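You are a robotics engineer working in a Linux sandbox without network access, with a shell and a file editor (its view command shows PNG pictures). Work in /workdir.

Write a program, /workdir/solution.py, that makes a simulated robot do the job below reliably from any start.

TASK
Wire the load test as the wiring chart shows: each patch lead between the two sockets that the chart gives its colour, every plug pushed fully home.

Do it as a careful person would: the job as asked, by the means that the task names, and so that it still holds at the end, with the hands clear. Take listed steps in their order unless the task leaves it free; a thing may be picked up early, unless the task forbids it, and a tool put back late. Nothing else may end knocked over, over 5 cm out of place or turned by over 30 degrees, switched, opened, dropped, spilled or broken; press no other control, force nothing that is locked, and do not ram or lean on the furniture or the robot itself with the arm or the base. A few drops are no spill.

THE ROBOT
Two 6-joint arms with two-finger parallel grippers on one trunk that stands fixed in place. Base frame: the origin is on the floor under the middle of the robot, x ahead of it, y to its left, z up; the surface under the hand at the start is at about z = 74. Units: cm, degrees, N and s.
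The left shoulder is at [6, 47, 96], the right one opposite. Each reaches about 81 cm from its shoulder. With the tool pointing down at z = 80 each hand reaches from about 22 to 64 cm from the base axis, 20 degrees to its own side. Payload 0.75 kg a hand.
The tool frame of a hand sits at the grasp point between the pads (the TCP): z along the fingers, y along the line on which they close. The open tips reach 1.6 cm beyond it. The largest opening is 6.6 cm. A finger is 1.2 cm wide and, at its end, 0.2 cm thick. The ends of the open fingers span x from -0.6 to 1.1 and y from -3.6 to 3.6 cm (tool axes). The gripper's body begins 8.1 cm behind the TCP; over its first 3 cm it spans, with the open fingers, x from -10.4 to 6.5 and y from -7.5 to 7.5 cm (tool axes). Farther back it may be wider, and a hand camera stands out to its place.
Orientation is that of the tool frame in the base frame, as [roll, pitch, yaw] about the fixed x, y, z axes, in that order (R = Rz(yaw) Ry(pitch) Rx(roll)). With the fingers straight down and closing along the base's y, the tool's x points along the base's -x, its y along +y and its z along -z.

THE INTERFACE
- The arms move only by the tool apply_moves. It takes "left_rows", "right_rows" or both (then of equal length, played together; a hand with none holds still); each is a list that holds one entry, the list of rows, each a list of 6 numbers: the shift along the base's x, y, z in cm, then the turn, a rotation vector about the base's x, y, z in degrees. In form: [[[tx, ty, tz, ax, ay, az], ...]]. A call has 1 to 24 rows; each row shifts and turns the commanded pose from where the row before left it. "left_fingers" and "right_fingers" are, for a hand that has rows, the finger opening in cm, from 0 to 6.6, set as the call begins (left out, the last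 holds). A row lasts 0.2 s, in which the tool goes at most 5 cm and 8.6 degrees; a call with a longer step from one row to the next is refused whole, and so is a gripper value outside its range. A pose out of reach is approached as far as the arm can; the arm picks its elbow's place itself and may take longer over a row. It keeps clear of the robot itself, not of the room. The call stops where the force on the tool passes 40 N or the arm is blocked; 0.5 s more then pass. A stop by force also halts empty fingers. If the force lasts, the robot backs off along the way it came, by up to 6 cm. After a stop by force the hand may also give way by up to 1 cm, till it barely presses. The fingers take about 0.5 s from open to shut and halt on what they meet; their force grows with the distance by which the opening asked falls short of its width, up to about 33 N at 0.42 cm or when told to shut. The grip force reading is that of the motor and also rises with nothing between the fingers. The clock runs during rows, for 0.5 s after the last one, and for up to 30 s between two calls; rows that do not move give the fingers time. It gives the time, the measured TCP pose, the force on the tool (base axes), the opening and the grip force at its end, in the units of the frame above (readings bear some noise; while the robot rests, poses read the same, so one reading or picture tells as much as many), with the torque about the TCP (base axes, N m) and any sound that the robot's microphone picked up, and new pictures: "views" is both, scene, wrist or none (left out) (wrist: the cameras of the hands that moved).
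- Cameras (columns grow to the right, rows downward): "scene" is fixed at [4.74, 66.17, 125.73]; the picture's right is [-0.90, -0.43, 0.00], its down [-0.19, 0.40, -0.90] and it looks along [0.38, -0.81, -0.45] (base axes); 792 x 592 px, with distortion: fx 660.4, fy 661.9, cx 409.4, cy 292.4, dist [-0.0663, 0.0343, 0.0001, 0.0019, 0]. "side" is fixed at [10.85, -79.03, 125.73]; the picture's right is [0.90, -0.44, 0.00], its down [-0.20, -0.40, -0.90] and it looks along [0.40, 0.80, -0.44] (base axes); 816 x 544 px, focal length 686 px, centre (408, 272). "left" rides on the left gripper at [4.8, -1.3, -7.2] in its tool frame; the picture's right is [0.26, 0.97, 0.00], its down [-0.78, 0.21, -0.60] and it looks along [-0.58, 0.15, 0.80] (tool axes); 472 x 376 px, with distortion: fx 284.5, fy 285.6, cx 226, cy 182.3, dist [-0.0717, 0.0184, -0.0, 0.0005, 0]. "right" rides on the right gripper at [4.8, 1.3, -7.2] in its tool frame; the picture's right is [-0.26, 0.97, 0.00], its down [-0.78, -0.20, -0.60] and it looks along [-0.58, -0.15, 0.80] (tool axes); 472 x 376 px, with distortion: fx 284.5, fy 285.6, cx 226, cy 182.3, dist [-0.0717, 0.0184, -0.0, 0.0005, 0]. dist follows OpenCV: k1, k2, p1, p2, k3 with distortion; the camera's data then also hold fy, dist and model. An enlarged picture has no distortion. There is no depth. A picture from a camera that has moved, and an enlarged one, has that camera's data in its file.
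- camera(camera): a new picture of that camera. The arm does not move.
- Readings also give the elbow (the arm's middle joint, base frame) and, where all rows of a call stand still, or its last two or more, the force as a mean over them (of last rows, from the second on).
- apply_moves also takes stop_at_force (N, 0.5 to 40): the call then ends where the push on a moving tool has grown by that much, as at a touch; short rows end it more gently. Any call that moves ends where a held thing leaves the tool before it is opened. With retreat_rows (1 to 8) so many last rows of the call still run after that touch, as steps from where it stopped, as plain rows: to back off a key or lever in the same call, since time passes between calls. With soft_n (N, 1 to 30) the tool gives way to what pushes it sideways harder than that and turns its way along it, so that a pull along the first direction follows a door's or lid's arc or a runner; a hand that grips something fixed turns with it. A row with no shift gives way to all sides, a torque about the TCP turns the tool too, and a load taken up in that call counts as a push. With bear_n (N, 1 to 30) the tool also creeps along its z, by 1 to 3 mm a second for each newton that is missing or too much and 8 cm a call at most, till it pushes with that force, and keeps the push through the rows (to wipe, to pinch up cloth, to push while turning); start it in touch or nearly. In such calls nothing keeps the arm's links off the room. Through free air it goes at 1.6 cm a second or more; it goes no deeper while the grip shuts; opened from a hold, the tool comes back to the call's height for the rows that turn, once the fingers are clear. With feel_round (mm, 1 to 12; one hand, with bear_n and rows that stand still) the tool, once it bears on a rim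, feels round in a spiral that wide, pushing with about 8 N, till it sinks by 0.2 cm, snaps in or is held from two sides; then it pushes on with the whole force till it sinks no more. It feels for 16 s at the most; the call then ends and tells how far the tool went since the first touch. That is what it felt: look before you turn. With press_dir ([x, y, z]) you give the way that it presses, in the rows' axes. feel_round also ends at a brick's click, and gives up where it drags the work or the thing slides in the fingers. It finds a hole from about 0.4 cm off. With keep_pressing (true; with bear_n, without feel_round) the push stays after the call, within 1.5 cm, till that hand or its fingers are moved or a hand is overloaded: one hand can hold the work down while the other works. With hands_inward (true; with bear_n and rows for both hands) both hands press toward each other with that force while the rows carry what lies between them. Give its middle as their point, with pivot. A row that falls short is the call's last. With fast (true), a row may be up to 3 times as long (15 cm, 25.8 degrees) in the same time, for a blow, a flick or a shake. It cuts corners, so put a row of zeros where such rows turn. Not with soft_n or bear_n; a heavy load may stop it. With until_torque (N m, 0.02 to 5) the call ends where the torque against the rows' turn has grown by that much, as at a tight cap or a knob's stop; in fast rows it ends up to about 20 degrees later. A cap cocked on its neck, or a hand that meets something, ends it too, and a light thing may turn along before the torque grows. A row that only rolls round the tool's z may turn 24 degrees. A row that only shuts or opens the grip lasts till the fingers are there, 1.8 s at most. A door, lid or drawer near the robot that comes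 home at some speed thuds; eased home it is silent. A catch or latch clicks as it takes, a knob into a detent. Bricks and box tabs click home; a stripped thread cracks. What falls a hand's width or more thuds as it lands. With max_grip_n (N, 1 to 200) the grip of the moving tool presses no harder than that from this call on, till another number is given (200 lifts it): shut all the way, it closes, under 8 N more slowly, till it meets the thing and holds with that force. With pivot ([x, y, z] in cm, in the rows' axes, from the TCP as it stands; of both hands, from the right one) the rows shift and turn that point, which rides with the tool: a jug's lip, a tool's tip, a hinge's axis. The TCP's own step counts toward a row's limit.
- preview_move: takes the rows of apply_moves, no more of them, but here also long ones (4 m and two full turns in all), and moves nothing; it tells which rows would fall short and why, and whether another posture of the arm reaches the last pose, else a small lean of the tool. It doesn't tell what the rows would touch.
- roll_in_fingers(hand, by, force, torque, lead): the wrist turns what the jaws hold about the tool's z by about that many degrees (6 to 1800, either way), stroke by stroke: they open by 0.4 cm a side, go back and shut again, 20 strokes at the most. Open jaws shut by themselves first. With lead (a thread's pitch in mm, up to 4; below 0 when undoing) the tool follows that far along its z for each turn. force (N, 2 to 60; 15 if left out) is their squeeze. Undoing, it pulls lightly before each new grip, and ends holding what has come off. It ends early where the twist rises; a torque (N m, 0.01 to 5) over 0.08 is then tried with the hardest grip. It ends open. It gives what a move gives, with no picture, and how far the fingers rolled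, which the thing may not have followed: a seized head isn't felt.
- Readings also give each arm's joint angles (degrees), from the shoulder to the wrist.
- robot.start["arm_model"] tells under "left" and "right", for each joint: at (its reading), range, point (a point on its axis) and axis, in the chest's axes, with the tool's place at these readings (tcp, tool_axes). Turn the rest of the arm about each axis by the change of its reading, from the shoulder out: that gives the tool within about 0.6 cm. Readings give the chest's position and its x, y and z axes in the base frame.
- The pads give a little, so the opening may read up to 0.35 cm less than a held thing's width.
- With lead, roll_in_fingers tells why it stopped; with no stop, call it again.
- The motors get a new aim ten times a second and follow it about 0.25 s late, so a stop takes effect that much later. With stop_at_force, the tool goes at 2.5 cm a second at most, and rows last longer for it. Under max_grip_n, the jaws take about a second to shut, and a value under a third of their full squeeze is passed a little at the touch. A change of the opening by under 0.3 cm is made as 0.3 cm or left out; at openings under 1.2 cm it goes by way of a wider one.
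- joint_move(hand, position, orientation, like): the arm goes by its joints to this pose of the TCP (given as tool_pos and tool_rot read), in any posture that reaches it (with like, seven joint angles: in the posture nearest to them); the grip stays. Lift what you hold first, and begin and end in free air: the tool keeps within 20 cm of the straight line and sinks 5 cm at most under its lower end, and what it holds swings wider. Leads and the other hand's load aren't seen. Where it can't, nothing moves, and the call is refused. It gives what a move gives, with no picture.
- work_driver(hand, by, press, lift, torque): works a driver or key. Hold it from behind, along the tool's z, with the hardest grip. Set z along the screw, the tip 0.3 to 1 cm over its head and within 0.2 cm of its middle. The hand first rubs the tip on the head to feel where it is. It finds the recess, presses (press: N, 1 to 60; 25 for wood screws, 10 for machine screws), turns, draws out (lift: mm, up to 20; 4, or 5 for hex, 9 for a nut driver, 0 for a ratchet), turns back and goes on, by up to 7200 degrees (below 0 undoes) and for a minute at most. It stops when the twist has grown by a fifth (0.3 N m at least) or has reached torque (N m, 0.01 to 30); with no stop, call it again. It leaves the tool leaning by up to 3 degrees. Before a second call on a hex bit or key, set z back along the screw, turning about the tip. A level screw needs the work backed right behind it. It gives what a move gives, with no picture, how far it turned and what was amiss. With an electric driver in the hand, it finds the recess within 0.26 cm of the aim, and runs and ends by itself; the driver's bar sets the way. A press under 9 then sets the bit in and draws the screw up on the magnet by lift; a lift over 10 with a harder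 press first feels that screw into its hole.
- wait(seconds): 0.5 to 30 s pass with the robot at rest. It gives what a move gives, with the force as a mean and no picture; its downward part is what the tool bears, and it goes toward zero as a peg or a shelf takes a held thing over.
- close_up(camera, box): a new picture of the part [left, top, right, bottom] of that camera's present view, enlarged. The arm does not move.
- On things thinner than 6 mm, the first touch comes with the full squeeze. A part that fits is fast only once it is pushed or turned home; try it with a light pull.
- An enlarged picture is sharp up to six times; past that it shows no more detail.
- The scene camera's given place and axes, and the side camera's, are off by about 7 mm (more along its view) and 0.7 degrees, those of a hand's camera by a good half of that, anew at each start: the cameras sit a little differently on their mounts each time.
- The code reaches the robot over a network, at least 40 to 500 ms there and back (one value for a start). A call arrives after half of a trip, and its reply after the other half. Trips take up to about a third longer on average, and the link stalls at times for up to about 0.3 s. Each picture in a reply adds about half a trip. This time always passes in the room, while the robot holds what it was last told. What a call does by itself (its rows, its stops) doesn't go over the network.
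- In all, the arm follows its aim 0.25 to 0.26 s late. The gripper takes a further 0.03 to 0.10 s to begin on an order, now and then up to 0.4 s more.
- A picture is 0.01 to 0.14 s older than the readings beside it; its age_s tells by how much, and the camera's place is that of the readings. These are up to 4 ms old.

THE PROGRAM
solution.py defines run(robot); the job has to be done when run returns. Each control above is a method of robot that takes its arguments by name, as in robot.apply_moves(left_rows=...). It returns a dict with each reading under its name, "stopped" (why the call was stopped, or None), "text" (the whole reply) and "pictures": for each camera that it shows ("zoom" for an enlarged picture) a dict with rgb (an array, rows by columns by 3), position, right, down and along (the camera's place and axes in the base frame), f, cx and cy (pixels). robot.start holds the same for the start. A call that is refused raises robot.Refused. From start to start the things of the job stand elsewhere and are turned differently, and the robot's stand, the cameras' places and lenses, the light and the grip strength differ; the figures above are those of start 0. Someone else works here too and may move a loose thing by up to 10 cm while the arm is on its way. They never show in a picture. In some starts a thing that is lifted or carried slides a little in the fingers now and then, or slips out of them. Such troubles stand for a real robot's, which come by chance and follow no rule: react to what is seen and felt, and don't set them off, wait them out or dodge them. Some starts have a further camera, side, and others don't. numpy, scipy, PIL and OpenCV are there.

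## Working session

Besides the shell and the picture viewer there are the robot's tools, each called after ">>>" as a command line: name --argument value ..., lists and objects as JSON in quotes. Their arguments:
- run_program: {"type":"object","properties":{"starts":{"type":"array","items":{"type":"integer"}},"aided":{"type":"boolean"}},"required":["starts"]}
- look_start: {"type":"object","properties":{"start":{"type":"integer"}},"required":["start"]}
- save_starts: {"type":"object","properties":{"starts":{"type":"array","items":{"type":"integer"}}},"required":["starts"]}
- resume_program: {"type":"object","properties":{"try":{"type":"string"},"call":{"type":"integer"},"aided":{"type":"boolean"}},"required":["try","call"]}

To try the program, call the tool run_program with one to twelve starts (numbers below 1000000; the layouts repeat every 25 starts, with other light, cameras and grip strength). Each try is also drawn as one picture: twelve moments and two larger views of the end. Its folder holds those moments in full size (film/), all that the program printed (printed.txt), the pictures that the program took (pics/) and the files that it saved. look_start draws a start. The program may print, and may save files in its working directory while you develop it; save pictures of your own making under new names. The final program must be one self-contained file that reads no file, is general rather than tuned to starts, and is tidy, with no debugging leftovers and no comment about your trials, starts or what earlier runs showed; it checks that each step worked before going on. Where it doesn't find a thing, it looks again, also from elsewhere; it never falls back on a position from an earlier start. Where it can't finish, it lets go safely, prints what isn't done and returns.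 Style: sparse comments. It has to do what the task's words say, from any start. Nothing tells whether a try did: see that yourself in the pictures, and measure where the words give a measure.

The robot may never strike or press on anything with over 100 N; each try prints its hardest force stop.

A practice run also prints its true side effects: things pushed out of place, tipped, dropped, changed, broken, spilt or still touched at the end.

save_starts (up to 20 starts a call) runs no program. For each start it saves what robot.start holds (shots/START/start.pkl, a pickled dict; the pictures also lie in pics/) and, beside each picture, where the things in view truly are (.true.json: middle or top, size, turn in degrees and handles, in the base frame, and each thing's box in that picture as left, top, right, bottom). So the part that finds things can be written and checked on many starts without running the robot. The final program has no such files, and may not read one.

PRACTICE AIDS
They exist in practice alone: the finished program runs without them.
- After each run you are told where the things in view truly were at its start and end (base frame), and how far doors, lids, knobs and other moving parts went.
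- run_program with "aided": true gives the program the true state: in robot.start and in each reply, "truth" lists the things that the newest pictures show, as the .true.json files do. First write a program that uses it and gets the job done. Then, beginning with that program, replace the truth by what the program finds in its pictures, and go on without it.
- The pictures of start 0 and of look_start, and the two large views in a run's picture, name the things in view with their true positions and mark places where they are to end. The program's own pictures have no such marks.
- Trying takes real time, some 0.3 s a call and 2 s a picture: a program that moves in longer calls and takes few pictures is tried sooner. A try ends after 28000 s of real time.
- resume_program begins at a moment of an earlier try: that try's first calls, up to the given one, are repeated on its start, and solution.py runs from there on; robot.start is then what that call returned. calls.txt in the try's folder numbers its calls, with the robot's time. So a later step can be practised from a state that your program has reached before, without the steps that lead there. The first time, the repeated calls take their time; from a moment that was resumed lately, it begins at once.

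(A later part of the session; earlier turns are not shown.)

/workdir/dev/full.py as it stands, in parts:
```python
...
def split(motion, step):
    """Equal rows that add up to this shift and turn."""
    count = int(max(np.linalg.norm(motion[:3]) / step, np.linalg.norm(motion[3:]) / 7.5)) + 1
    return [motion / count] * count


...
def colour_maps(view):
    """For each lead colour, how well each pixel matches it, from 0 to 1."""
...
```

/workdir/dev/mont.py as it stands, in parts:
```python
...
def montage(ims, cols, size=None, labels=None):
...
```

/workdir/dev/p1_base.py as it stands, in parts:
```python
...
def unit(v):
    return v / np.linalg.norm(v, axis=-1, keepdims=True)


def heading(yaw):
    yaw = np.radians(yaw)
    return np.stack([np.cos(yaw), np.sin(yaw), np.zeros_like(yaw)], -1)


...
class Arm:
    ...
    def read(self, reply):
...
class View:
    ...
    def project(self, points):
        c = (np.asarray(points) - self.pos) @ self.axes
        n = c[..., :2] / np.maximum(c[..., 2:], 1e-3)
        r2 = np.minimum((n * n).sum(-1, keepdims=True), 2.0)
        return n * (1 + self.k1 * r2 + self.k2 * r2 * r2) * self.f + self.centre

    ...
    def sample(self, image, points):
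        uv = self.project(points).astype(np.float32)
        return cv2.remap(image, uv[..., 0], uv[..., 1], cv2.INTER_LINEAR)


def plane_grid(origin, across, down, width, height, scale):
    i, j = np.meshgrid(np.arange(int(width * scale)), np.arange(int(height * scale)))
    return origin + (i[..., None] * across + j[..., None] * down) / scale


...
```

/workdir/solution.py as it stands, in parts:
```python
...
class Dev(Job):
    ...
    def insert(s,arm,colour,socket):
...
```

View /workdir/runs/015_start3/film.png

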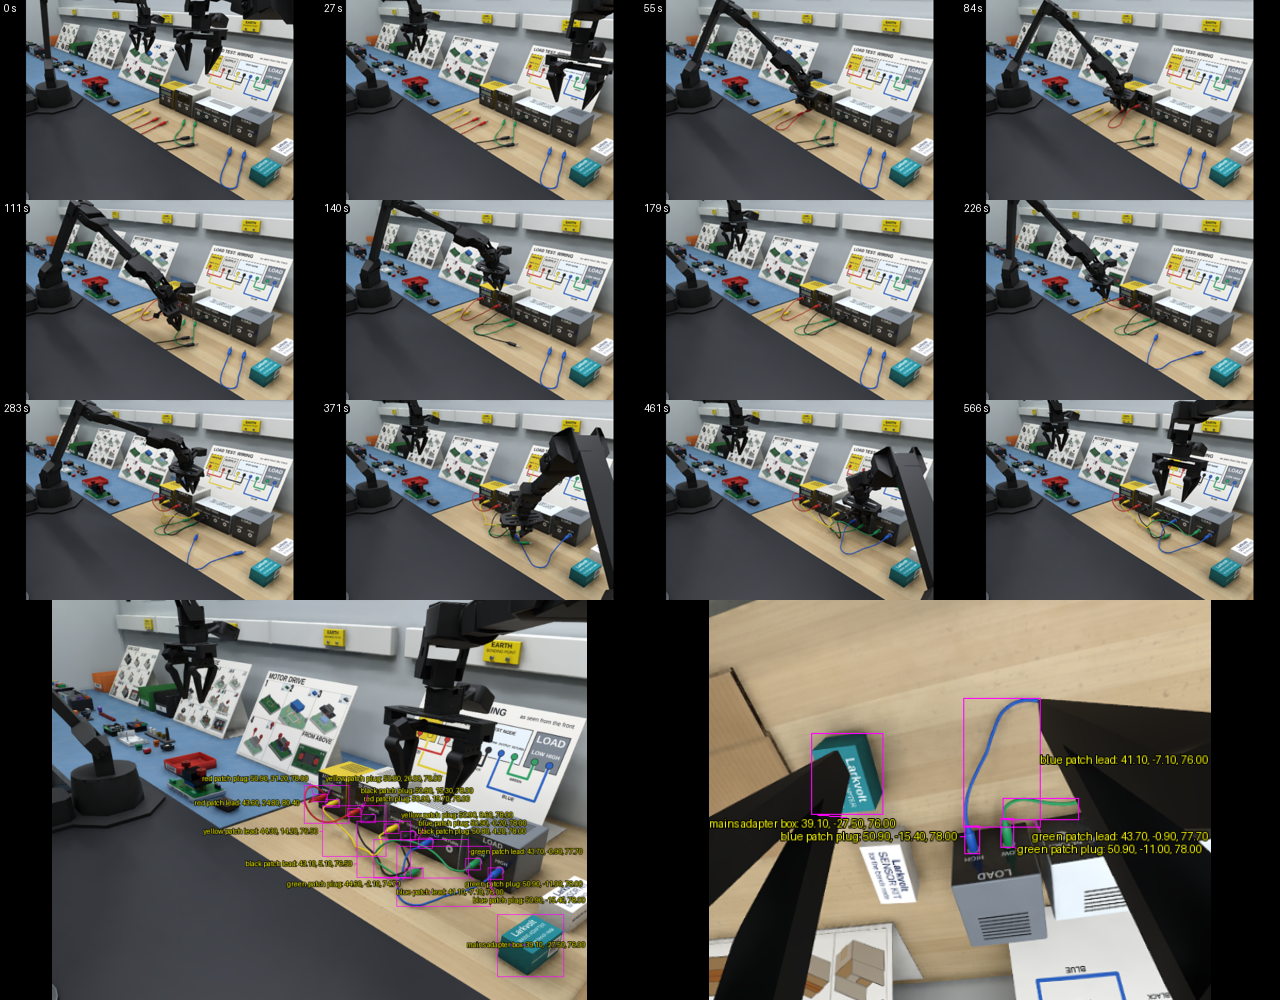

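```bash
cd /workdir; for s in 1 2 3 7; do echo == $s; grep -E "WIRE|TROUBLE" runs/015_start$s/log.txt | sed -E 's/np.int64//g; s/colour=|plug=|socket=|posture=|text=//g; s/ +/ /g' | awk '/WIRE/{printf "\n%s",$0} /TROUBLE/{printf " -> %s",$0}' | grep TROUBLE | cut -c1-140; done; sed -n '/^37 WIRE/,/^55 TROUBLE/p;/^81 WIRE/,/^86 TROUBLE/p;/^111 WIRE/,/^116 TROUBLE/p' runs/015_start1/log.txt | cut -c1-170
```

```text
== 1
37 WIRE black [ 0.84 45.64 -9.96 -3.4 ] 5 right [25, (10), (0)] -> 55 TROUBLE not home
81 WIRE yellow [ 0.91 39.65 23.24 71.6 ] 1 left [25, (0), (0)] -> 86 TROUBLE the yellow plug is not in the fingers
111 WIRE red [ 0.93 40.39 13.42 60.6 ] 0 left [25, (0), (0)] -> 116 TROUBLE the red plug is not in the fingers
211 WIRE black [ 0.9 41.56 -1.34 27. ] 3 left [25, (0), (-10)] -> 228 TROUBLE not home
231 WIRE green [ 0.78 43.63 6.83 60.6 ] 7 right [25, (0), (0)] -> 237 TROUBLE the green plug is not in the fingers
240 WIRE black [ 0.86 40.94 11.25 50.4 ] 3 left [25, (0), (0)] -> 246 TROUBLE the black plug is not in the fingers
249 WIRE green [ 0.77 43.54 6.66 60.4 ] 7 right [25, (0), (0)] -> 255 TROUBLE the green plug is not in the fingers
282 WIRE green [ 0.8 42.77 6.75 61.6 ] 7 right [25, (0), (0)] -> 292 TROUBLE lost
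== 2
35 WIRE blue [ 0.87 44.42 -17.38 34.4 ] 6 right [20, (0), (0)] -> 51 TROUBLE not home
120 WIRE black [ 0.69 43.93 -7.35 -3.6 ] 5 right [25, (0), (0)] -> 125 TROUBLE the black plug is not in the fingers
213 WIRE black [ 0.82 43.76 -7.1 -2.2 ] 3 left [25, (0), (-10)] -> 218 TROUBLE the black plug is not in the fingers
== 3
99 WIRE blue [ 0.94 42.17 -14.22 21. ] 6 right [25, (15), (0)] -> 116 TROUBLE not home
187 WIRE green [ 0.87 48.62 11.68 -15. ] 7 left [25, (-20), (0)] -> 204 TROUBLE not home
250 WIRE green [ 0.83 44.11 -5.8 -43.6 ] 7 right [25, (0), (5)] -> 270 TROUBLE not home
273 WIRE green [ 0.74 41.3 -0.23 -20.6 ] 7 right [25, (0), (5)] -> 295 TROUBLE not home
298 WIRE green [ 0.7 44.05 -3.3 -6.4 ] 7 right [25, (0), (0)] -> 320 TROUBLE not home
== 7
129 WIRE black [ 0.64 39.71 -15.97 -57.6 ] 3 right [25, (20), (0)] -> 134 TROUBLE the black plug is not in the fingers
181 WIRE yellow [ 0.89 39.48 20.48 -29. ] 4 left [20, (-20), (0)] -> 186 TROUBLE the yellow plug is not in the fingers
189 WIRE black [ 0.62 40.58 -15.9 -55.4 ] 3 right [25, (20), (0)] -> 208 TROUBLE not home
211 WIRE yellow [ 0.81 39.51 21.17 -21. ] 4 left [20, (-20), (0)] -> 232 TROUBLE not home
265 WIRE black [ 0.87 40.78 5.4 55.4 ] 3 left [25, (0), (-5)] -> 270 TROUBLE the black plug is not in the fingers
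273 WIRE yellow [ 0.86 48.46 20.16 -1.6 ] 4 left [25, (-20), (0)] -> 278 TROUBLE the yellow plug is not in the fingers
281 WIRE black [ 0.81 40.79 5.52 55. ] 3 left [25, (0), (-5)] -> 286 TROUBLE the black plug is not in the fingers
289 WIRE yellow [ 0.86 48.43 20.15 -1.6 ] 4 left [25, (-20), (0)] -> 294 TROUBLE the yellow plug is not in the fingers
37 WIRE colour=black plug=[ 0.84 45.64 -9.96 -3.4 ] socket=5 right posture=[25, np.int64(10), np.int64(0)]
   38 r [41.7, -9.99, 81.8] [-179.0, 24.7, -179.8] F [0.1, -0.03, 1.73] w 2.81 q4,5 -29 44  t 85.2 
38 HOVER  colour=black plug=[ 0.84 45.64 -9.96 -3.4 ] found=[array([  0.85,  45.82, -10.11,  -6.4 ]), array([ 0.78, 46.09, -5.43, -3.  ])]
   39 r [45.19, -9.41, 77.3] [-179.5, 25.3, 176.2] F [-4.2, -3.9, 2.5] w 2.81 q4,5 -31 42  t 87.1 
   40 r [45.28, -9.45, 75.84] [-179.5, 25.5, 175.8] F [-2.1, -2.6, 0.2] w 2.78 q4,5 -32 41 stopped in row 14 (right hand): the force on the tool changed by as much as was
40 TOUCH  colour=black plug=[  0.85  45.82 -10.11  -6.4 ] place=[ 45.52 -10.08  75.81]
   41 r [45.19, -9.54, 75.82] [-179.1, 25.2, 175.8] F [2.3, 2.4, -4.2] w 2.81 q4,5 -32 42  t 91.6 
   42 r [45.2, -9.46, 76.01] [-179.4, 25.2, 175.7] F [1.98, 2.61, -0.71] w 1.04 q4,5 -32 42  t 93.4 
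42 GRIP right colour=black
   43 r [45.11, -9.52, 83.42] [-179.5, 25.3, 175.8] F [0.71, 1.44, -3.67] w 1.04 q4,5 -27 49  t 95.3 
44 LIFTED  colour=black
   45 r [45.2, -0.97, 79.08] [169.9, 24.7, 177.9] F [-4.95, -6.11, 1.61] w 1.04 q4,5 -22 40  t 98.2 
46 FAR  colour=black socket=5 c=[46.4 -0.7 77.9] yaw=-89.00 tilt=90 hole=[51.6 -0.8 78. ]
   47 r [47.33, -1.21, 79.33] [169.9, 24.5, 176.8] F [-5.88, -6.85, 1.35] w 1.04 q4,5 -20 43  t 100.0 
48 NEAR  colour=black socket=5 c=[48.6 -0.9 78.2] yaw=-90.00 tilt=90 hole=[51.6 -0.8 78. ]
   49 r [47.15, -1.22, 79.11] [169.8, 24.6, 176.8] F [-5.79, -7.3, 1.56] w 1.04 q4,5 -20 42  t 102.7 
50 NEAR  colour=black socket=5 c=[48.4 -0.9 78. ] yaw=-90.00 tilt=90 hole=[51.6 -0.8 78. ]
   51 r [48.06, -1.05, 78.82] [170.2, 24.1, 177.0] F [-19.9, -11.63, 4.8] w 1.04 q4,5 -19 44  t 106.4 
52 CONTACT  colour=black socket=5 c=[49.3 -0.8 77.7] yaw=-91.00 tilt=89 hole=[51.6 -0.8 78. ]
   53 r [48.04, -1.03, 78.79] [170.2, 24.1, 176.9] F [-7.21, -5.15, 1.71] w 1.04 q4,5 -19 44  t 108.4 
54 HOME  colour=black socket=5 c=[49.3 -0.8 77.6] yaw=-91.00 tilt=89 hole=[51.6 -0.8 78. ]
   55 r [39.62, -1.56, 76.6] [170.1, 25.0, 177.0] F [3.4, 6.7, -3.9] w 1.04 q4,5 -30 35  t 111.3 
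55 TROUBLE text=not home
81 WIRE colour=yellow plug=[ 0.91 39.65 23.24 71.6 ] socket=1 left posture=[25, np.int64(0), np.int64(0)]
   82 l [38.1, 21.16, 81.23] [179.6, 28.5, -109.3] F [0.26, -0.88, 1.9] w 2.81 q4,5 -25 69  t 164.2 
82 HOVER  colour=yellow plug=[ 0.91 39.65 23.24 71.6 ] found=[array([ 1.  , 39.41, 23.21, 72.6 ])]
   83 l [39.25, 23.24, 77.76] [179.8, 27.1, -107.3] F [-0.3, -0.9, 1.7] w 2.81 q4,5 -26 63  t 165.9 
   84 l [39.17, 23.39, 77.13] [179.3, 27.3, -107.7] F [0.1, -1.0, -0.1] w 2.81 q4,5 -26 62 stopped in row 5 (left hand): the force on the tool changed by as much as was a
84 TOUCH  colour=yellow plug=[ 1.   39.41 23.21 72.6 ] place=[39.32 22.92 75.81]
   85 l [39.1, 23.55, 77.52] [179.1, 27.7, -107.5] F [1.2, -0.9, -3.3] w 2.81 q4,5 -26 63  t 168.7 
   86 l [39.09, 23.51, 77.66] [179.0, 27.5, -107.6] F [1.22, -1.84, -3.65] w 0.0 q4,5 -26 63  t 170.4 
86 GRIP left colour=yellow
86 TROUBLE text=the yellow plug is not in the fingers
111 WIRE colour=red plug=[ 0.93 40.39 13.42 60.6 ] socket=0 left posture=[25, np.int64(0), np.int64(0)]
   112 l [38.99, 11.01, 81.38] [179.0, 28.8, -120.0] F [0.5, -0.53, 1.79] w 2.76 q4,5 -25 79  t 222.6 
112 HOVER  colour=red plug=[ 0.93 40.39 13.42 60.6 ] found=[array([ 1.  , 40.14, 13.3 , 61.6 ])]
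   113 l [39.65, 13.67, 77.49] [179.8, 26.9, -118.5] F [0.9, -2.1, 0.3] w 2.76 q4,5 -25 70  t 224.6 
   114 l [39.56, 13.8, 77.37] [179.4, 27.2, -118.5] F [-0.3, 2.3, -0.5] w 2.76 q4,5 -25 70 stopped in row 4 (left hand): the force on the tool changed by as much as was a
114 TOUCH  colour=red plug=[ 1.   40.14 13.3  61.6 ] place=[40.   13.03 75.81]
   115 l [39.46, 13.95, 77.44] [178.9, 27.4, -118.5] F [-0.1, -0.7, -3.1] w 2.76 q4,5 -25 71  t 227.1 
   116 l [39.47, 13.88, 77.56] [179.0, 27.3, -118.4] F [0.44, -0.86, -3.68] w 0.0 q4,5 -25 71  t 228.8 
116 GRIP left colour=red
116 TROUBLE text=the red plug is not in the fingers
```

```bash
cd /workdir; cat > dev/nv.py <<'E'
import sys; sys.path.insert(0,'/workdir/dev')
import pickle,glob,cv2,numpy as np
from full import *
from mont import montage
np.set_printoptions(precision=2,suppress=True,linewidth=170)
_c={}
def load(d):
    if d not in _c: _c[d]=pickle.load(open(f'/workdir/runs/{d}/notes.pkl','rb'))
    return _c[d]
def notes(pat,*tags):
    out=[]
    for p in sorted(glob.glob(f'/workdir/runs/{pat}/notes.pkl')):
        d=p.split('/')[-2]
        for n in load(d):
            if not tags or n['tag'] in tags:
                n['run']=d; n['id']=f"{d[:3]}s{d[9:]}#{n['n']}"
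                if 'view' in n and n['view'].clear is None: n['view'].clear=np.ones(n['view'].rgb.shape[:2],np.float32)
                out.append(n)
    return out
def bgr(v,gamma=1.0,k=1):
    im=v.rgb[...,::-1].copy()
    if gamma!=1: im=(255*(im/255.)**gamma).astype(np.uint8)
    if k!=1: im=cv2.resize(im,None,fx=k,fy=k,interpolation=cv2.INTER_CUBIC)
    return im
def dots(im,uv,col=(255,0,255),r=1,k=1):
    for u in np.reshape(uv,(-1,2)): cv2.circle(im,tuple(np.round(((u+.5)*k-.5)*16).astype(int)),r*16,col,-1,cv2.LINE_AA,4)
def show(ims,cols,size=None,labels=None,f='a'): cv2.imwrite(f'/workdir/v/{f}.png',montage([i[::-1,::-1].copy() for i in ims],cols,size,labels))
if __name__=='__main__':
    N=[n for n in notes(sys.argv[1]) if 'view' in n and (n['tag'] in sys.argv[2].split(',') or str(n['n']) in sys.argv[2].split(','))]
    a,b=(map(int,sys.argv[5].split(':')) if len(sys.argv)>5 else (0,99)); N=N[a:b]
    w=int(sys.argv[4]); show([bgr(n['view'],.8) for n in N],int(sys.argv[3]),(w,int(w*376/472)),[n['id'][3:]+n['tag'] for n in N])
E
python3 dev/nv.py 015_start1 search 4 380 3:19
```

```text
(no output)
```

View /workdir/v/a.png

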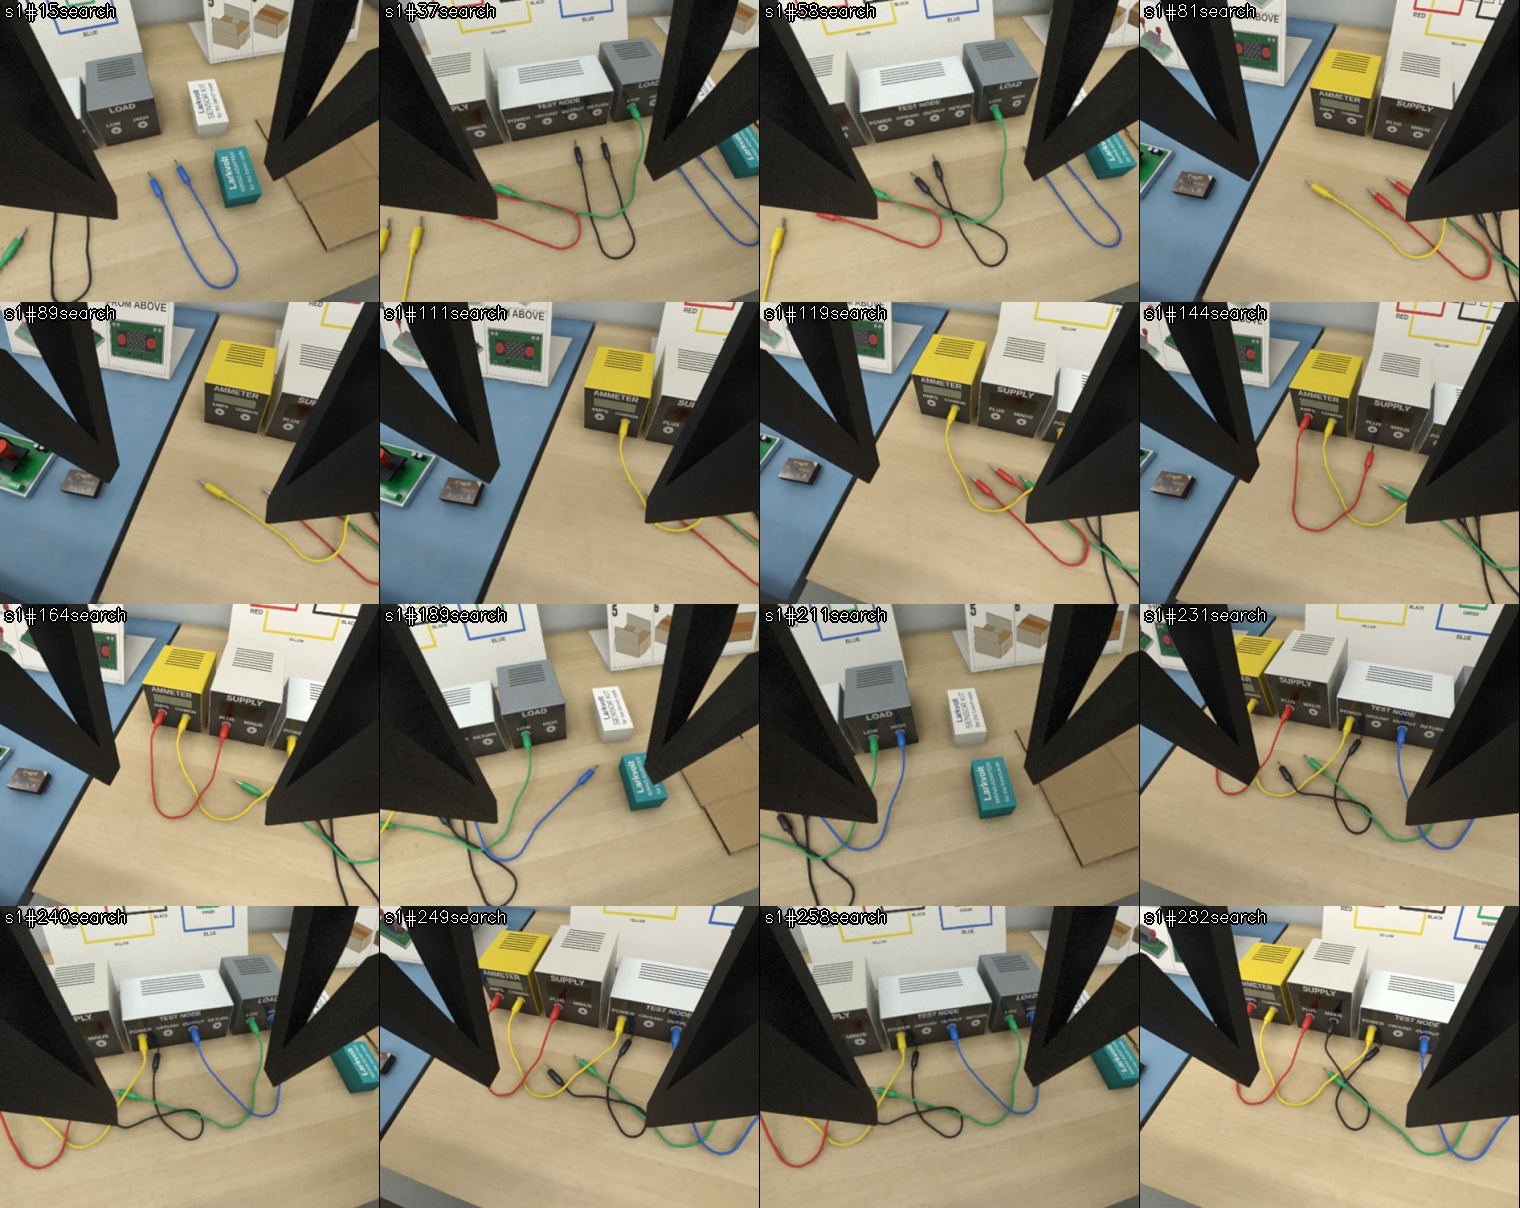

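```bash
cd /workdir; grep -h "stopped in" runs/015_start*/log.txt | sed -E 's/.*(stopped in)/\1/; s/ t [0-9.]+.*//; s/[0-9.-]+/N/g' | sort | uniq -c | sort -rn | cut -c1-420; grep -h "stopped in" runs/015_start1/log.txt | head -3 | cut -c100-420; grep -h " 4[05] N\|passed" runs/015_start*/log.txt | cut -c1-120|head -5;  python3 dev/nv.py 015_start2 search 4 380 3:15
```

```text
     30 stopped in row N (left hand)': "the force on the tool changed by as much as was asked; the commanded pose now lies on the row's line, as far along as the tool got"}
     28 stopped in row N (right hand)': "the force on the tool changed by as much as was asked; the commanded pose now lies on the row's line, as far along as the tool got"}
      3 stopped in row N (right hand)': 'the force on the tool passed its limit at N N (the readings are from after the stop); the commanded pose is now the measured one'}
      2 stopped in row N (left hand)': 'the force on the tool passed its limit at N N (the readings are from after the stop); the commanded pose is now the measured one'}
      1 stopped in row N (left hand)': 'the arm was blocked; the commanded pose is now the measured one'}
ow 13 (right hand): the force on the tool changed by as much as was asked; the commanded pose now lies on the row's line, as far along as the tool got t 53.8 {'stopped in row 13 (right hand)': "the force on the tool changed by as much as was asked; the commanded pose now lies on the row's line, as far along as the tool 
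in row 14 (right hand): the force on the tool changed by as much as was asked; the commanded pose now lies on the row's line, as far along as the tool got t 90.6 {'stopped in row 14 (right hand)': "the force on the tool changed by as much as was asked; the commanded pose now lies on the row's line, as far along as the t
 row 13 (left hand): the force on the tool changed by as much as was asked; the commanded pose now lies on the row's line, as far along as the tool got t 128.9 {'stopped in row 13 (left hand)': "the force on the tool changed by as much as was asked; the commanded pose now lies on the row's line, as far along as the tool
   291 r [40.95, -1.64, 84.84] [177.3, 29.4, -165.4] F [1.9, 6.3, -5.0] w 0.21 q4,5 -27 41 stopped in row 10 (right hand
   293 r [40.99, -1.34, 84.67] [177.1, 29.5, -165.4] F [1.08, 2.46, -0.34] w 2.39 q4,5 -27 41  t 561.7 {'stops so far': 
   294 r [36.38, -4.85, 94.83] [178.7, 28.5, -166.9] F [3.1, 7.7, -2.3] w 2.39 q4,5 -25 53  t 563.6 {'stops so far': '1,
   295 r [29.72, 0.41, 100.31] [179.7, -4.4, -177.5] F [-5.06, -8.84, -2.71] w 6.6 q4,5 4 102  t 565.8 {'stops so far': 
   296 r [25.24, -41.7, 104.92] [178.9, 0.8, -178.1] F [3.0, 1.3, 2.0] w 6.6 q4,5 0 89  t 569.0 {'stops so far': '1, the
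```

View /workdir/v/a.png

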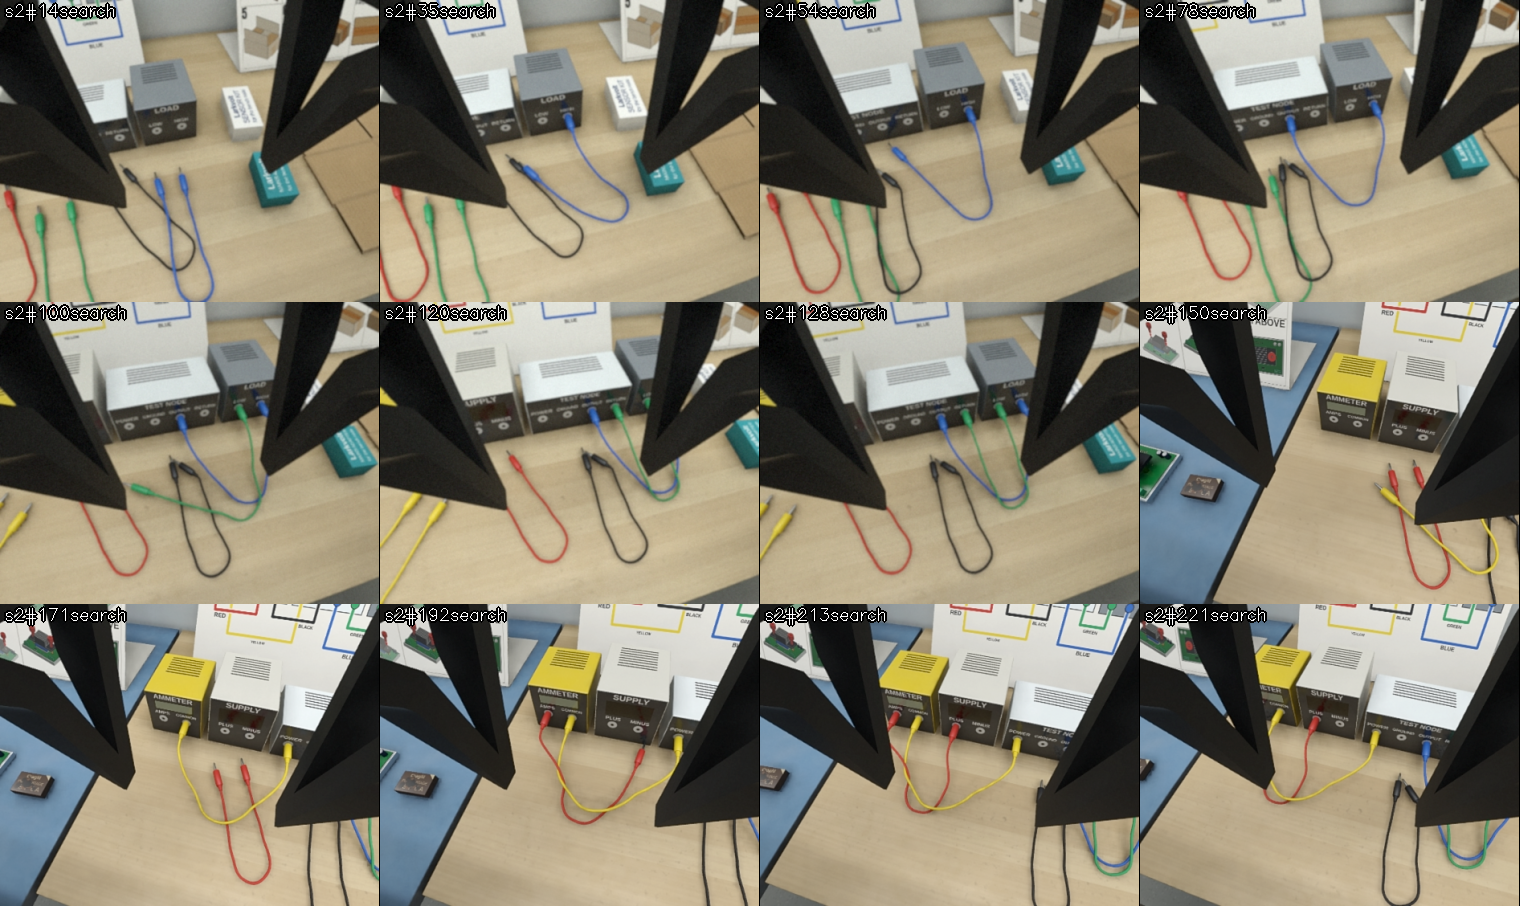

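```bash
cd /workdir; python3 - <<'E'
import sys; sys.path.insert(0,'dev')
from nv import *
N=notes('015*','lifted','far','near','contact','home'); print(len(N))
sel=[]
for run,col in (('015_start1','black'),('015_start2','yellow'),('015_start3','blue'),('015_start7','black')):
    M=[n for n in N if n['run']==run and n['colour']==col]
    for t in('lifted','far','near','contact'): sel.append([n for n in M if n['tag']==t][0])
show([bgr(n['view'],.8) for n in sel],4,(400,319),[n['id'][3:]+n['tag'] for n in sel])
E
```

```text
248
```

View /workdir/v/a.png

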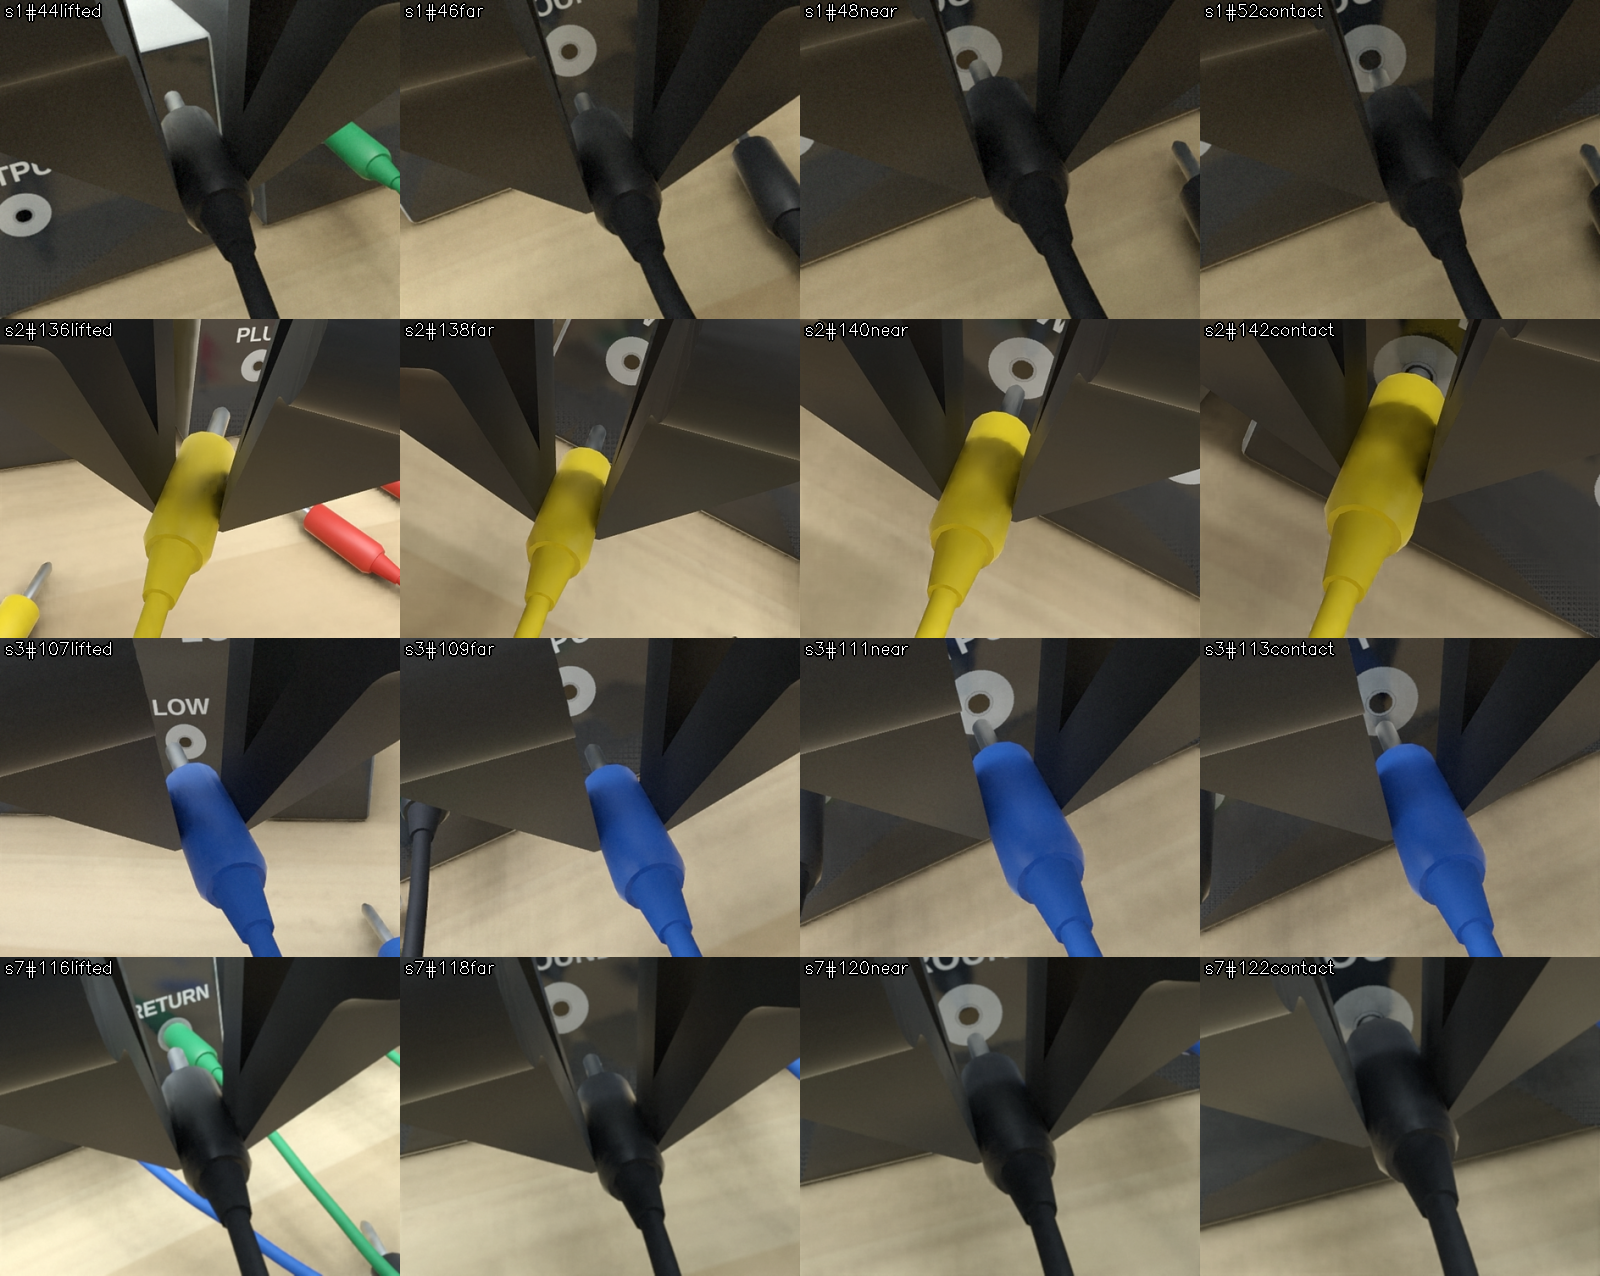

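```bash
cd /workdir; python3 - <<'E'
import sys; sys.path.insert(0,'dev')
from nv import *
N=notes('015*','lifted','far')
sel=[[n for n in N if n['run']==r and n['colour']==c and n['tag']=='far'][k] for r,c,k in (('015_start3','red',0),('015_start2','green',0),('015_start1','yellow',0),('015_start3','black',0))]
ims=[]
for n in sel:
    v=n['view']; u=v.project(v.tcp+[0.3,0,-1.3]).astype(int); x0=np.clip(u[0]-110,0,252)
    ims.append(cv2.resize(bgr(v,.6)[:,x0:x0+220],None,fx=2,fy=2,interpolation=cv2.INTER_CUBIC)); print(v.f,v.centre)
show(ims,4,None,[n['id'] for n in sel])
E
```

```text
[594.7 594.7] [260.1 241.7]
[688.5 688.5] [227.1 250.6]
[555.5 555.5] [241.2 238.8]
[639.1 639.1] [257.7 259.3]
```

View /workdir/v/a.png

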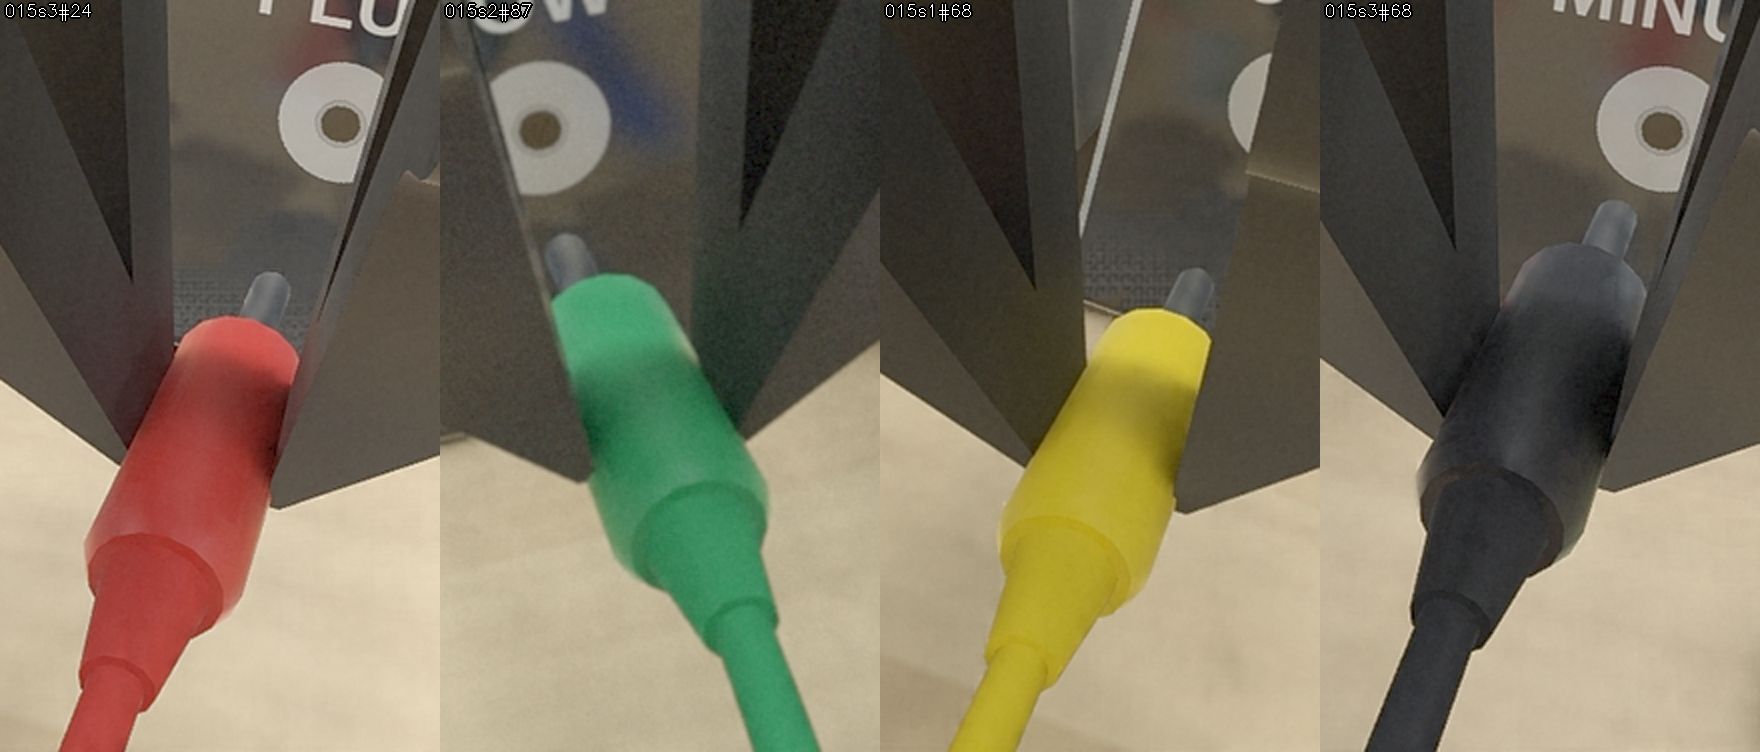

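```bash
cd /workdir; cat > /tmp/prof.py <<'E'
import sys; sys.path.insert(0,'/workdir/dev')
from nv import *
from scipy.sparse import lil_matrix
N=[n for n in notes('015*','far') if n['colour'] in('red','green','blue') and abs(n['tilt']-90)<4 and np.linalg.norm(n['c']-n['hole'])<7][:20]
D=[]
for n in N:
    v=n['view']; m=colour_maps(v)[n['colour']]
    rgb=cv2.GaussianBlur(v.rgb.astype(np.float32),(0,0),.8)
    k,lab,st,_=cv2.connectedComponentsWithStats((m>.5).astype(np.uint8)); b=(lab==1+st[1:,4].argmax()).astype(np.uint8)
    sm=cv2.GaussianBlur(b.astype(np.float32),(0,0),2); gy,gx=np.gradient(sm)
    c=max(cv2.findContours(b,cv2.RETR_EXTERNAL,cv2.CHAIN_APPROX_NONE)[0],key=len)[::3,0]; c=c[(c[:,1]>4)&(c[:,1]<371)]
    nr=-unit(np.c_[gx[c[:,1],c[:,0]],gy[c[:,1],c[:,0]]]); t=np.arange(-5,5.1,.25)
    P=(c[:,None]+nr[:,None]*t[:,None]).astype(np.float32); pr=cv2.remap(rgb,P[...,0],P[...,1],cv2.INTER_CUBIC)
    g=np.linalg.norm(pr[:,4:]-pr[:,:-4],axis=2); w=np.maximum(g-.6*g.max(1,keepdims=True),0); e=c+nr*((w*t[2:-2]).sum(1)/w.sum(1))[:,None]
    ray=unit(v.hit(e,2,70.)-v.pos); D.append((v,ray,e))
def prof(g):
    rf,ch,rr,r1,L,r2,rc=g
    s=np.r_[1.5,1.5-.15,np.linspace(1.3,-1.5+ch,25),np.linspace(-1.5+ch,-1.5,4),np.linspace(-1.5,-1.5-L,12),np.linspace(-1.5-L,-4.5,14)]
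    r=np.r_[rf,.59,np.full(25,.59),np.linspace(.59,rr,4),np.linspace(r1,r2,12),np.full(14,rc)]
    return s,r
def dist(v,ray,p,g):
    c=v.tcp+p[:3]; ax=np.array([1,p[3],p[4]]); ax/=np.linalg.norm(ax); s,r=prof(g)
    t=((c-v.pos)@ax+s)/(ray@ax)[:,None]; d=np.linalg.norm(v.pos+ray[:,None]*t[...,None]-(c+s[:,None]*ax),axis=2)-r
    k=d.argmin(1); return d.min(1),s[k],(v.pos+ray*t[np.arange(len(k)),k][:,None]-c)[:,1]
g0=np.array([.56,.25,.5,.4,.9,.27,.2]); P=[]
for v,ray,e in D:
    best=min((least_squares(lambda p:np.r_[dist(v,ray,p,g0)[0],p[3:]*.3],[a,0,-1.3,0,0],loss='soft_l1',f_scale=.01) for a in(0,.6)),key=lambda r:r.cost); P.append(best.x)
P=np.array(P)
for it in range(2):
    K=[]
    for (v,ray,e),p in zip(D,P):
        d,s,y=dist(v,ray,p,g0); K.append((s>-2.75)&~((y*v.arm.side>0.3)&(s>-1.0))&(np.abs(d)<.12))
    def f(x): return np.concatenate([dist(v,ray[k],x[7+5*i:12+5*i],x[:7])[0] for i,((v,ray,e),k) in enumerate(zip(D,K))])
    S=lil_matrix((sum(k.sum() for k in K),7+5*len(D))); S[:,:7]=1; o=0
    for i,k in enumerate(K): S[o:o+k.sum(),7+5*i:12+5*i]=1; o+=k.sum()
    r=least_squares(f,np.r_[g0,P.ravel()],jac_sparsity=S,loss='soft_l1',f_scale=.01,x_scale=.1,max_nfev=40); g0=r.x[:7]; P=r.x[7:].reshape(-1,5)
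    print(np.round(g0,3),np.median(np.abs(r.fun)))
for n,p in zip(N,P): print(n['id'],n['view'].arm.name,p[:3],np.degrees(p[3:]).round(1),'true',n['yaw']+90,n['tilt']-90,'c err',n['view'].tcp+p[:3]+[.8,0,0]-n['c'])
E
python3 /tmp/prof.py
```

```text
/workdir/dev/full.py:28: RuntimeWarning: invalid value encountered in divide
  return v / np.linalg.norm(v, axis=-1, keepdims=True)
/tmp/prof.py:14: RuntimeWarning: invalid value encountered in divide
  g=np.linalg.norm(pr[:,4:]-pr[:,:-4],axis=2); w=np.maximum(g-.6*g.max(1,keepdims=True),0); e=c+nr*((w*t[2:-2]).sum(1)/w.sum(1))[:,None]
Traceback (most recent call last):
  File "/tmp/prof.py", line 27, in <module>
    best=min((least_squares(lambda p:np.r_[dist(v,ray,p,g0)[0],p[3:]*.3],[a,0,-1.3,0,0],loss='soft_l1',f_scale=.01) for a in(0,.6)),key=lambda r:r.cost); P.append(best.x)
  File "/tmp/prof.py", line 27, in <genexpr>
    best=min((least_squares(lambda p:np.r_[dist(v,ray,p,g0)[0],p[3:]*.3],[a,0,-1.3,0,0],loss='soft_l1',f_scale=.01) for a in(0,.6)),key=lambda r:r.cost); P.append(best.x)
              ~~~~~~~~~~~~~^^^^^^^^^^^^^^^^^^^^^^^^^^^^^^^^^^^^^^^^^^^^^^^^^^^^^^^^^^^^^^^^^^^^^^^^^^^^^^^^^^^^^^^^
ValueError: Residuals are not finite in the initial point.
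```

```bash
cd /workdir; sed -i 's/    ray=unit(v.hit(e,2,70.)-v.pos)/    e=e[np.isfinite(e).all(1)]; ray=unit(v.hit(e,2,70.)-v.pos)/' /tmp/prof.py; python3 -W ignore /tmp/prof.py
```

```text
[0.58 0.19 0.53 0.4  1.02 0.26 0.19] 0.010040501493445764
[0.59 0.19 0.53 0.41 1.02 0.26 0.19] 0.009484324062731822
015s1#25 right [ 0.49 -0.03 -1.73] [-2.8 -4.9] true -1.0 -1 c err [ 0.54 -0.4  -0.03]
015s1#128 left [ 0.82  0.13 -1.68] [ 3.5 -5.3] true 2.0 -3 c err [ 0.74 -0.3  -0.04]
015s1#153 left [ 0.33  0.04 -1.22] [ 2.1 -4.4] true 0.0 -1 c err [ 0.57 -0.41 -0.01]
015s1#174 right [ 0.27 -0.06 -1.62] [-0.5 -4. ] true 1.0 0 c err [ 0.6  -0.51 -0.09]
015s1#198 right [ 0.82 -0.07 -1.65] [-1.6 -4.8] true 0.0 -2 c err [ 0.49 -0.53 -0.04]
015s2#23 right [ 0.4   0.01 -1.64] [-3.  -3.9] true -2.0 0 c err [ 0.88  0.01 -0.  ]
015s2#44 right [ 0.4  -0.12 -2.14] [ -6.9 -19.4] true -1.0 -1 c err [ 0.57 -0.02 -0.09]
015s2#63 right [ 0.63 -0.04 -1.47] [-1.1 -2.7] true 0.0 1 c err [ 0.89 -0.05 -0.05]
015s2#87 right [ 1.03 -0.07 -2.03] [-1.5 -1.9] true 1.0 1 c err [ 0.99 -0.1  -0.17]
015s2#109 right [ 0.78 -0.09 -1.5 ] [-2.3 -3.1] true -1.0 -1 c err [ 0.9  -0.03 -0.02]
015s2#180 left [ 0.55  0.02 -1.34] [ 0.7 -4.7] true -1.0 0 c err [0.88 0.11 0.07]
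015s2#201 left [ 0.53  0.   -1.19] [ 0.8 -2.8] true 0.0 2 c err [0.88 0.14 0.02]
015s3#24 left [ 0.13  0.07 -1.44] [ 1.4 -4.3] true 1.0 0 c err [ 0.52 -0.45  0.35]
015s3#47 left [ 0.08  0.04 -1.37] [ 0.8 -4.1] true 0.0 0 c err [ 0.67 -0.39  0.38]
015s3#109 right [ 0.07  0.3  -1.23] [-0.9 -4.7] true 0.0 0 c err [ 0.3  -0.63  0.19]
015s3#174 right [ 0.11 -0.04 -1.37] [-2.1 -4.3] true 0.0 0 c err [ 0.14 -0.65  0.27]
015s3#197 left [-0.08 -0.62 -1.86] [-1.7 -3.2] true -1.0 1 c err [ 0.31 -0.46  0.41]
015s3#217 right [ 0.16  0.25 -1.17] [-1.6 -4.4] true 0.0 0 c err [ 0.31 -0.74  0.18]
015s3#236 right [ 0.31  0.01 -1.8 ] [-2.5 -6.9] true -1.0 -2 c err [ 0.14 -0.67  0.23]
015s3#259 right [-2.28  1.6   5.08] [0. 0.] true 2.0 -2 c err [-2.15  0.92  6.83]
```

```bash
cd /workdir; python3 - <<'E'
s=open('/tmp/prof.py').read()
s=s.replace("[:20]","; N=[n for n in N if n['id'] not in('015s2#44','015s3#259')][:20]")
s=s.replace("s=np.r_[1.5,1.5-.15,np.linspace(1.3,","s=np.r_[rf,rf-.1,np.linspace(rf-.2,").replace("r=np.r_[rf,.59,","r=np.r_[.59,.59,").replace("g0=np.array([.56,.25,.5,.4,.9,.27,.2])","g0=np.array([1.3,.19,.53,.41,1.02,.26,.19])")
s=s.replace("def dist(v,ray,p,g):\n    c=v.tcp+p[:3]; ax=np.array([1,p[3],p[4]])","for (v,_,_),n in zip(D,N): v.tilt=np.radians(n['tilt']-90)\ndef dist(v,ray,p,g):\n    c=v.tcp+p[:3]; ax=np.array([1,p[3],v.tilt])")
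s=s.replace("print(n['id']","(n['n']%3==0) and print(n['id']")
open('/tmp/prof.py','w').write(s)
E
python3 -W ignore /tmp/prof.py; python3 - <<'E'
import sys; sys.path.insert(0,'/workdir/dev')
from nv import *
ims=[]
for n in notes('015*','hover'):
    if n['found'] and n['colour'] in('red','blue') and len(ims)<4 and n['found'][0][0]>.95:
        v=n['view']; p=n['found'][0]; a=heading(p[3]); b=heading(p[3]+90); c=np.r_[p[1:3],74.59]
        im=v.sample(bgr(v),plane_grid(c-4*a-1.5*b,a,b,8.5,3,80))
        for s in(-2.5,-1.5,1.5,3.1): cv2.line(im,(int((s+4)*80),0),(int((s+4)*80),60),(255,0,255),1)
        ims.append(im[::-1,::-1])
show(ims,2)
E
```

```text
[1.34 0.24 0.49 0.4  0.89 0.26 0.2 ] 0.01106321162318255
[1.33 0.24 0.49 0.4  0.89 0.26 0.2 ] 0.010353354066290898
015s1#153 left [ 0.31  0.03 -1.19] [1.1 0. ] true 0.0 -1 c err [ 0.56 -0.42  0.01]
015s1#174 right [ 0.26 -0.06 -1.6 ] [0.4 0. ] true 1.0 0 c err [ 0.59 -0.5  -0.07]
015s1#198 right [ 0.75 -0.06 -1.58] [-1.2  0. ] true 0.0 -2 c err [ 0.42 -0.52  0.03]
015s2#63 right [ 0.65 -0.04 -1.47] [-0.2  0. ] true 0.0 1 c err [ 0.91 -0.05 -0.05]
015s2#87 right [ 0.97 -0.06 -1.96] [-0.7  0. ] true 1.0 1 c err [ 0.93 -0.09 -0.1 ]
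015s2#180 left [ 0.58  0.03 -1.36] [0.4 0. ] true -1.0 0 c err [0.91 0.12 0.06]
015s2#201 left [ 0.6   0.01 -1.23] [-0.1  0. ] true 0.0 2 c err [ 0.94  0.14 -0.01]
015s3#24 left [ 0.15  0.07 -1.44] [0.6 0. ] true 1.0 0 c err [ 0.54 -0.45  0.35]
015s3#174 right [ 0.08 -0.04 -1.32] [-1.3  0. ] true 0.0 0 c err [ 0.11 -0.64  0.32]
015s3#282 right [-0.07 -0.06 -1.18] [1.1 0. ] true 1.0 -1 c err [ 0.24 -0.61  0.21]
```

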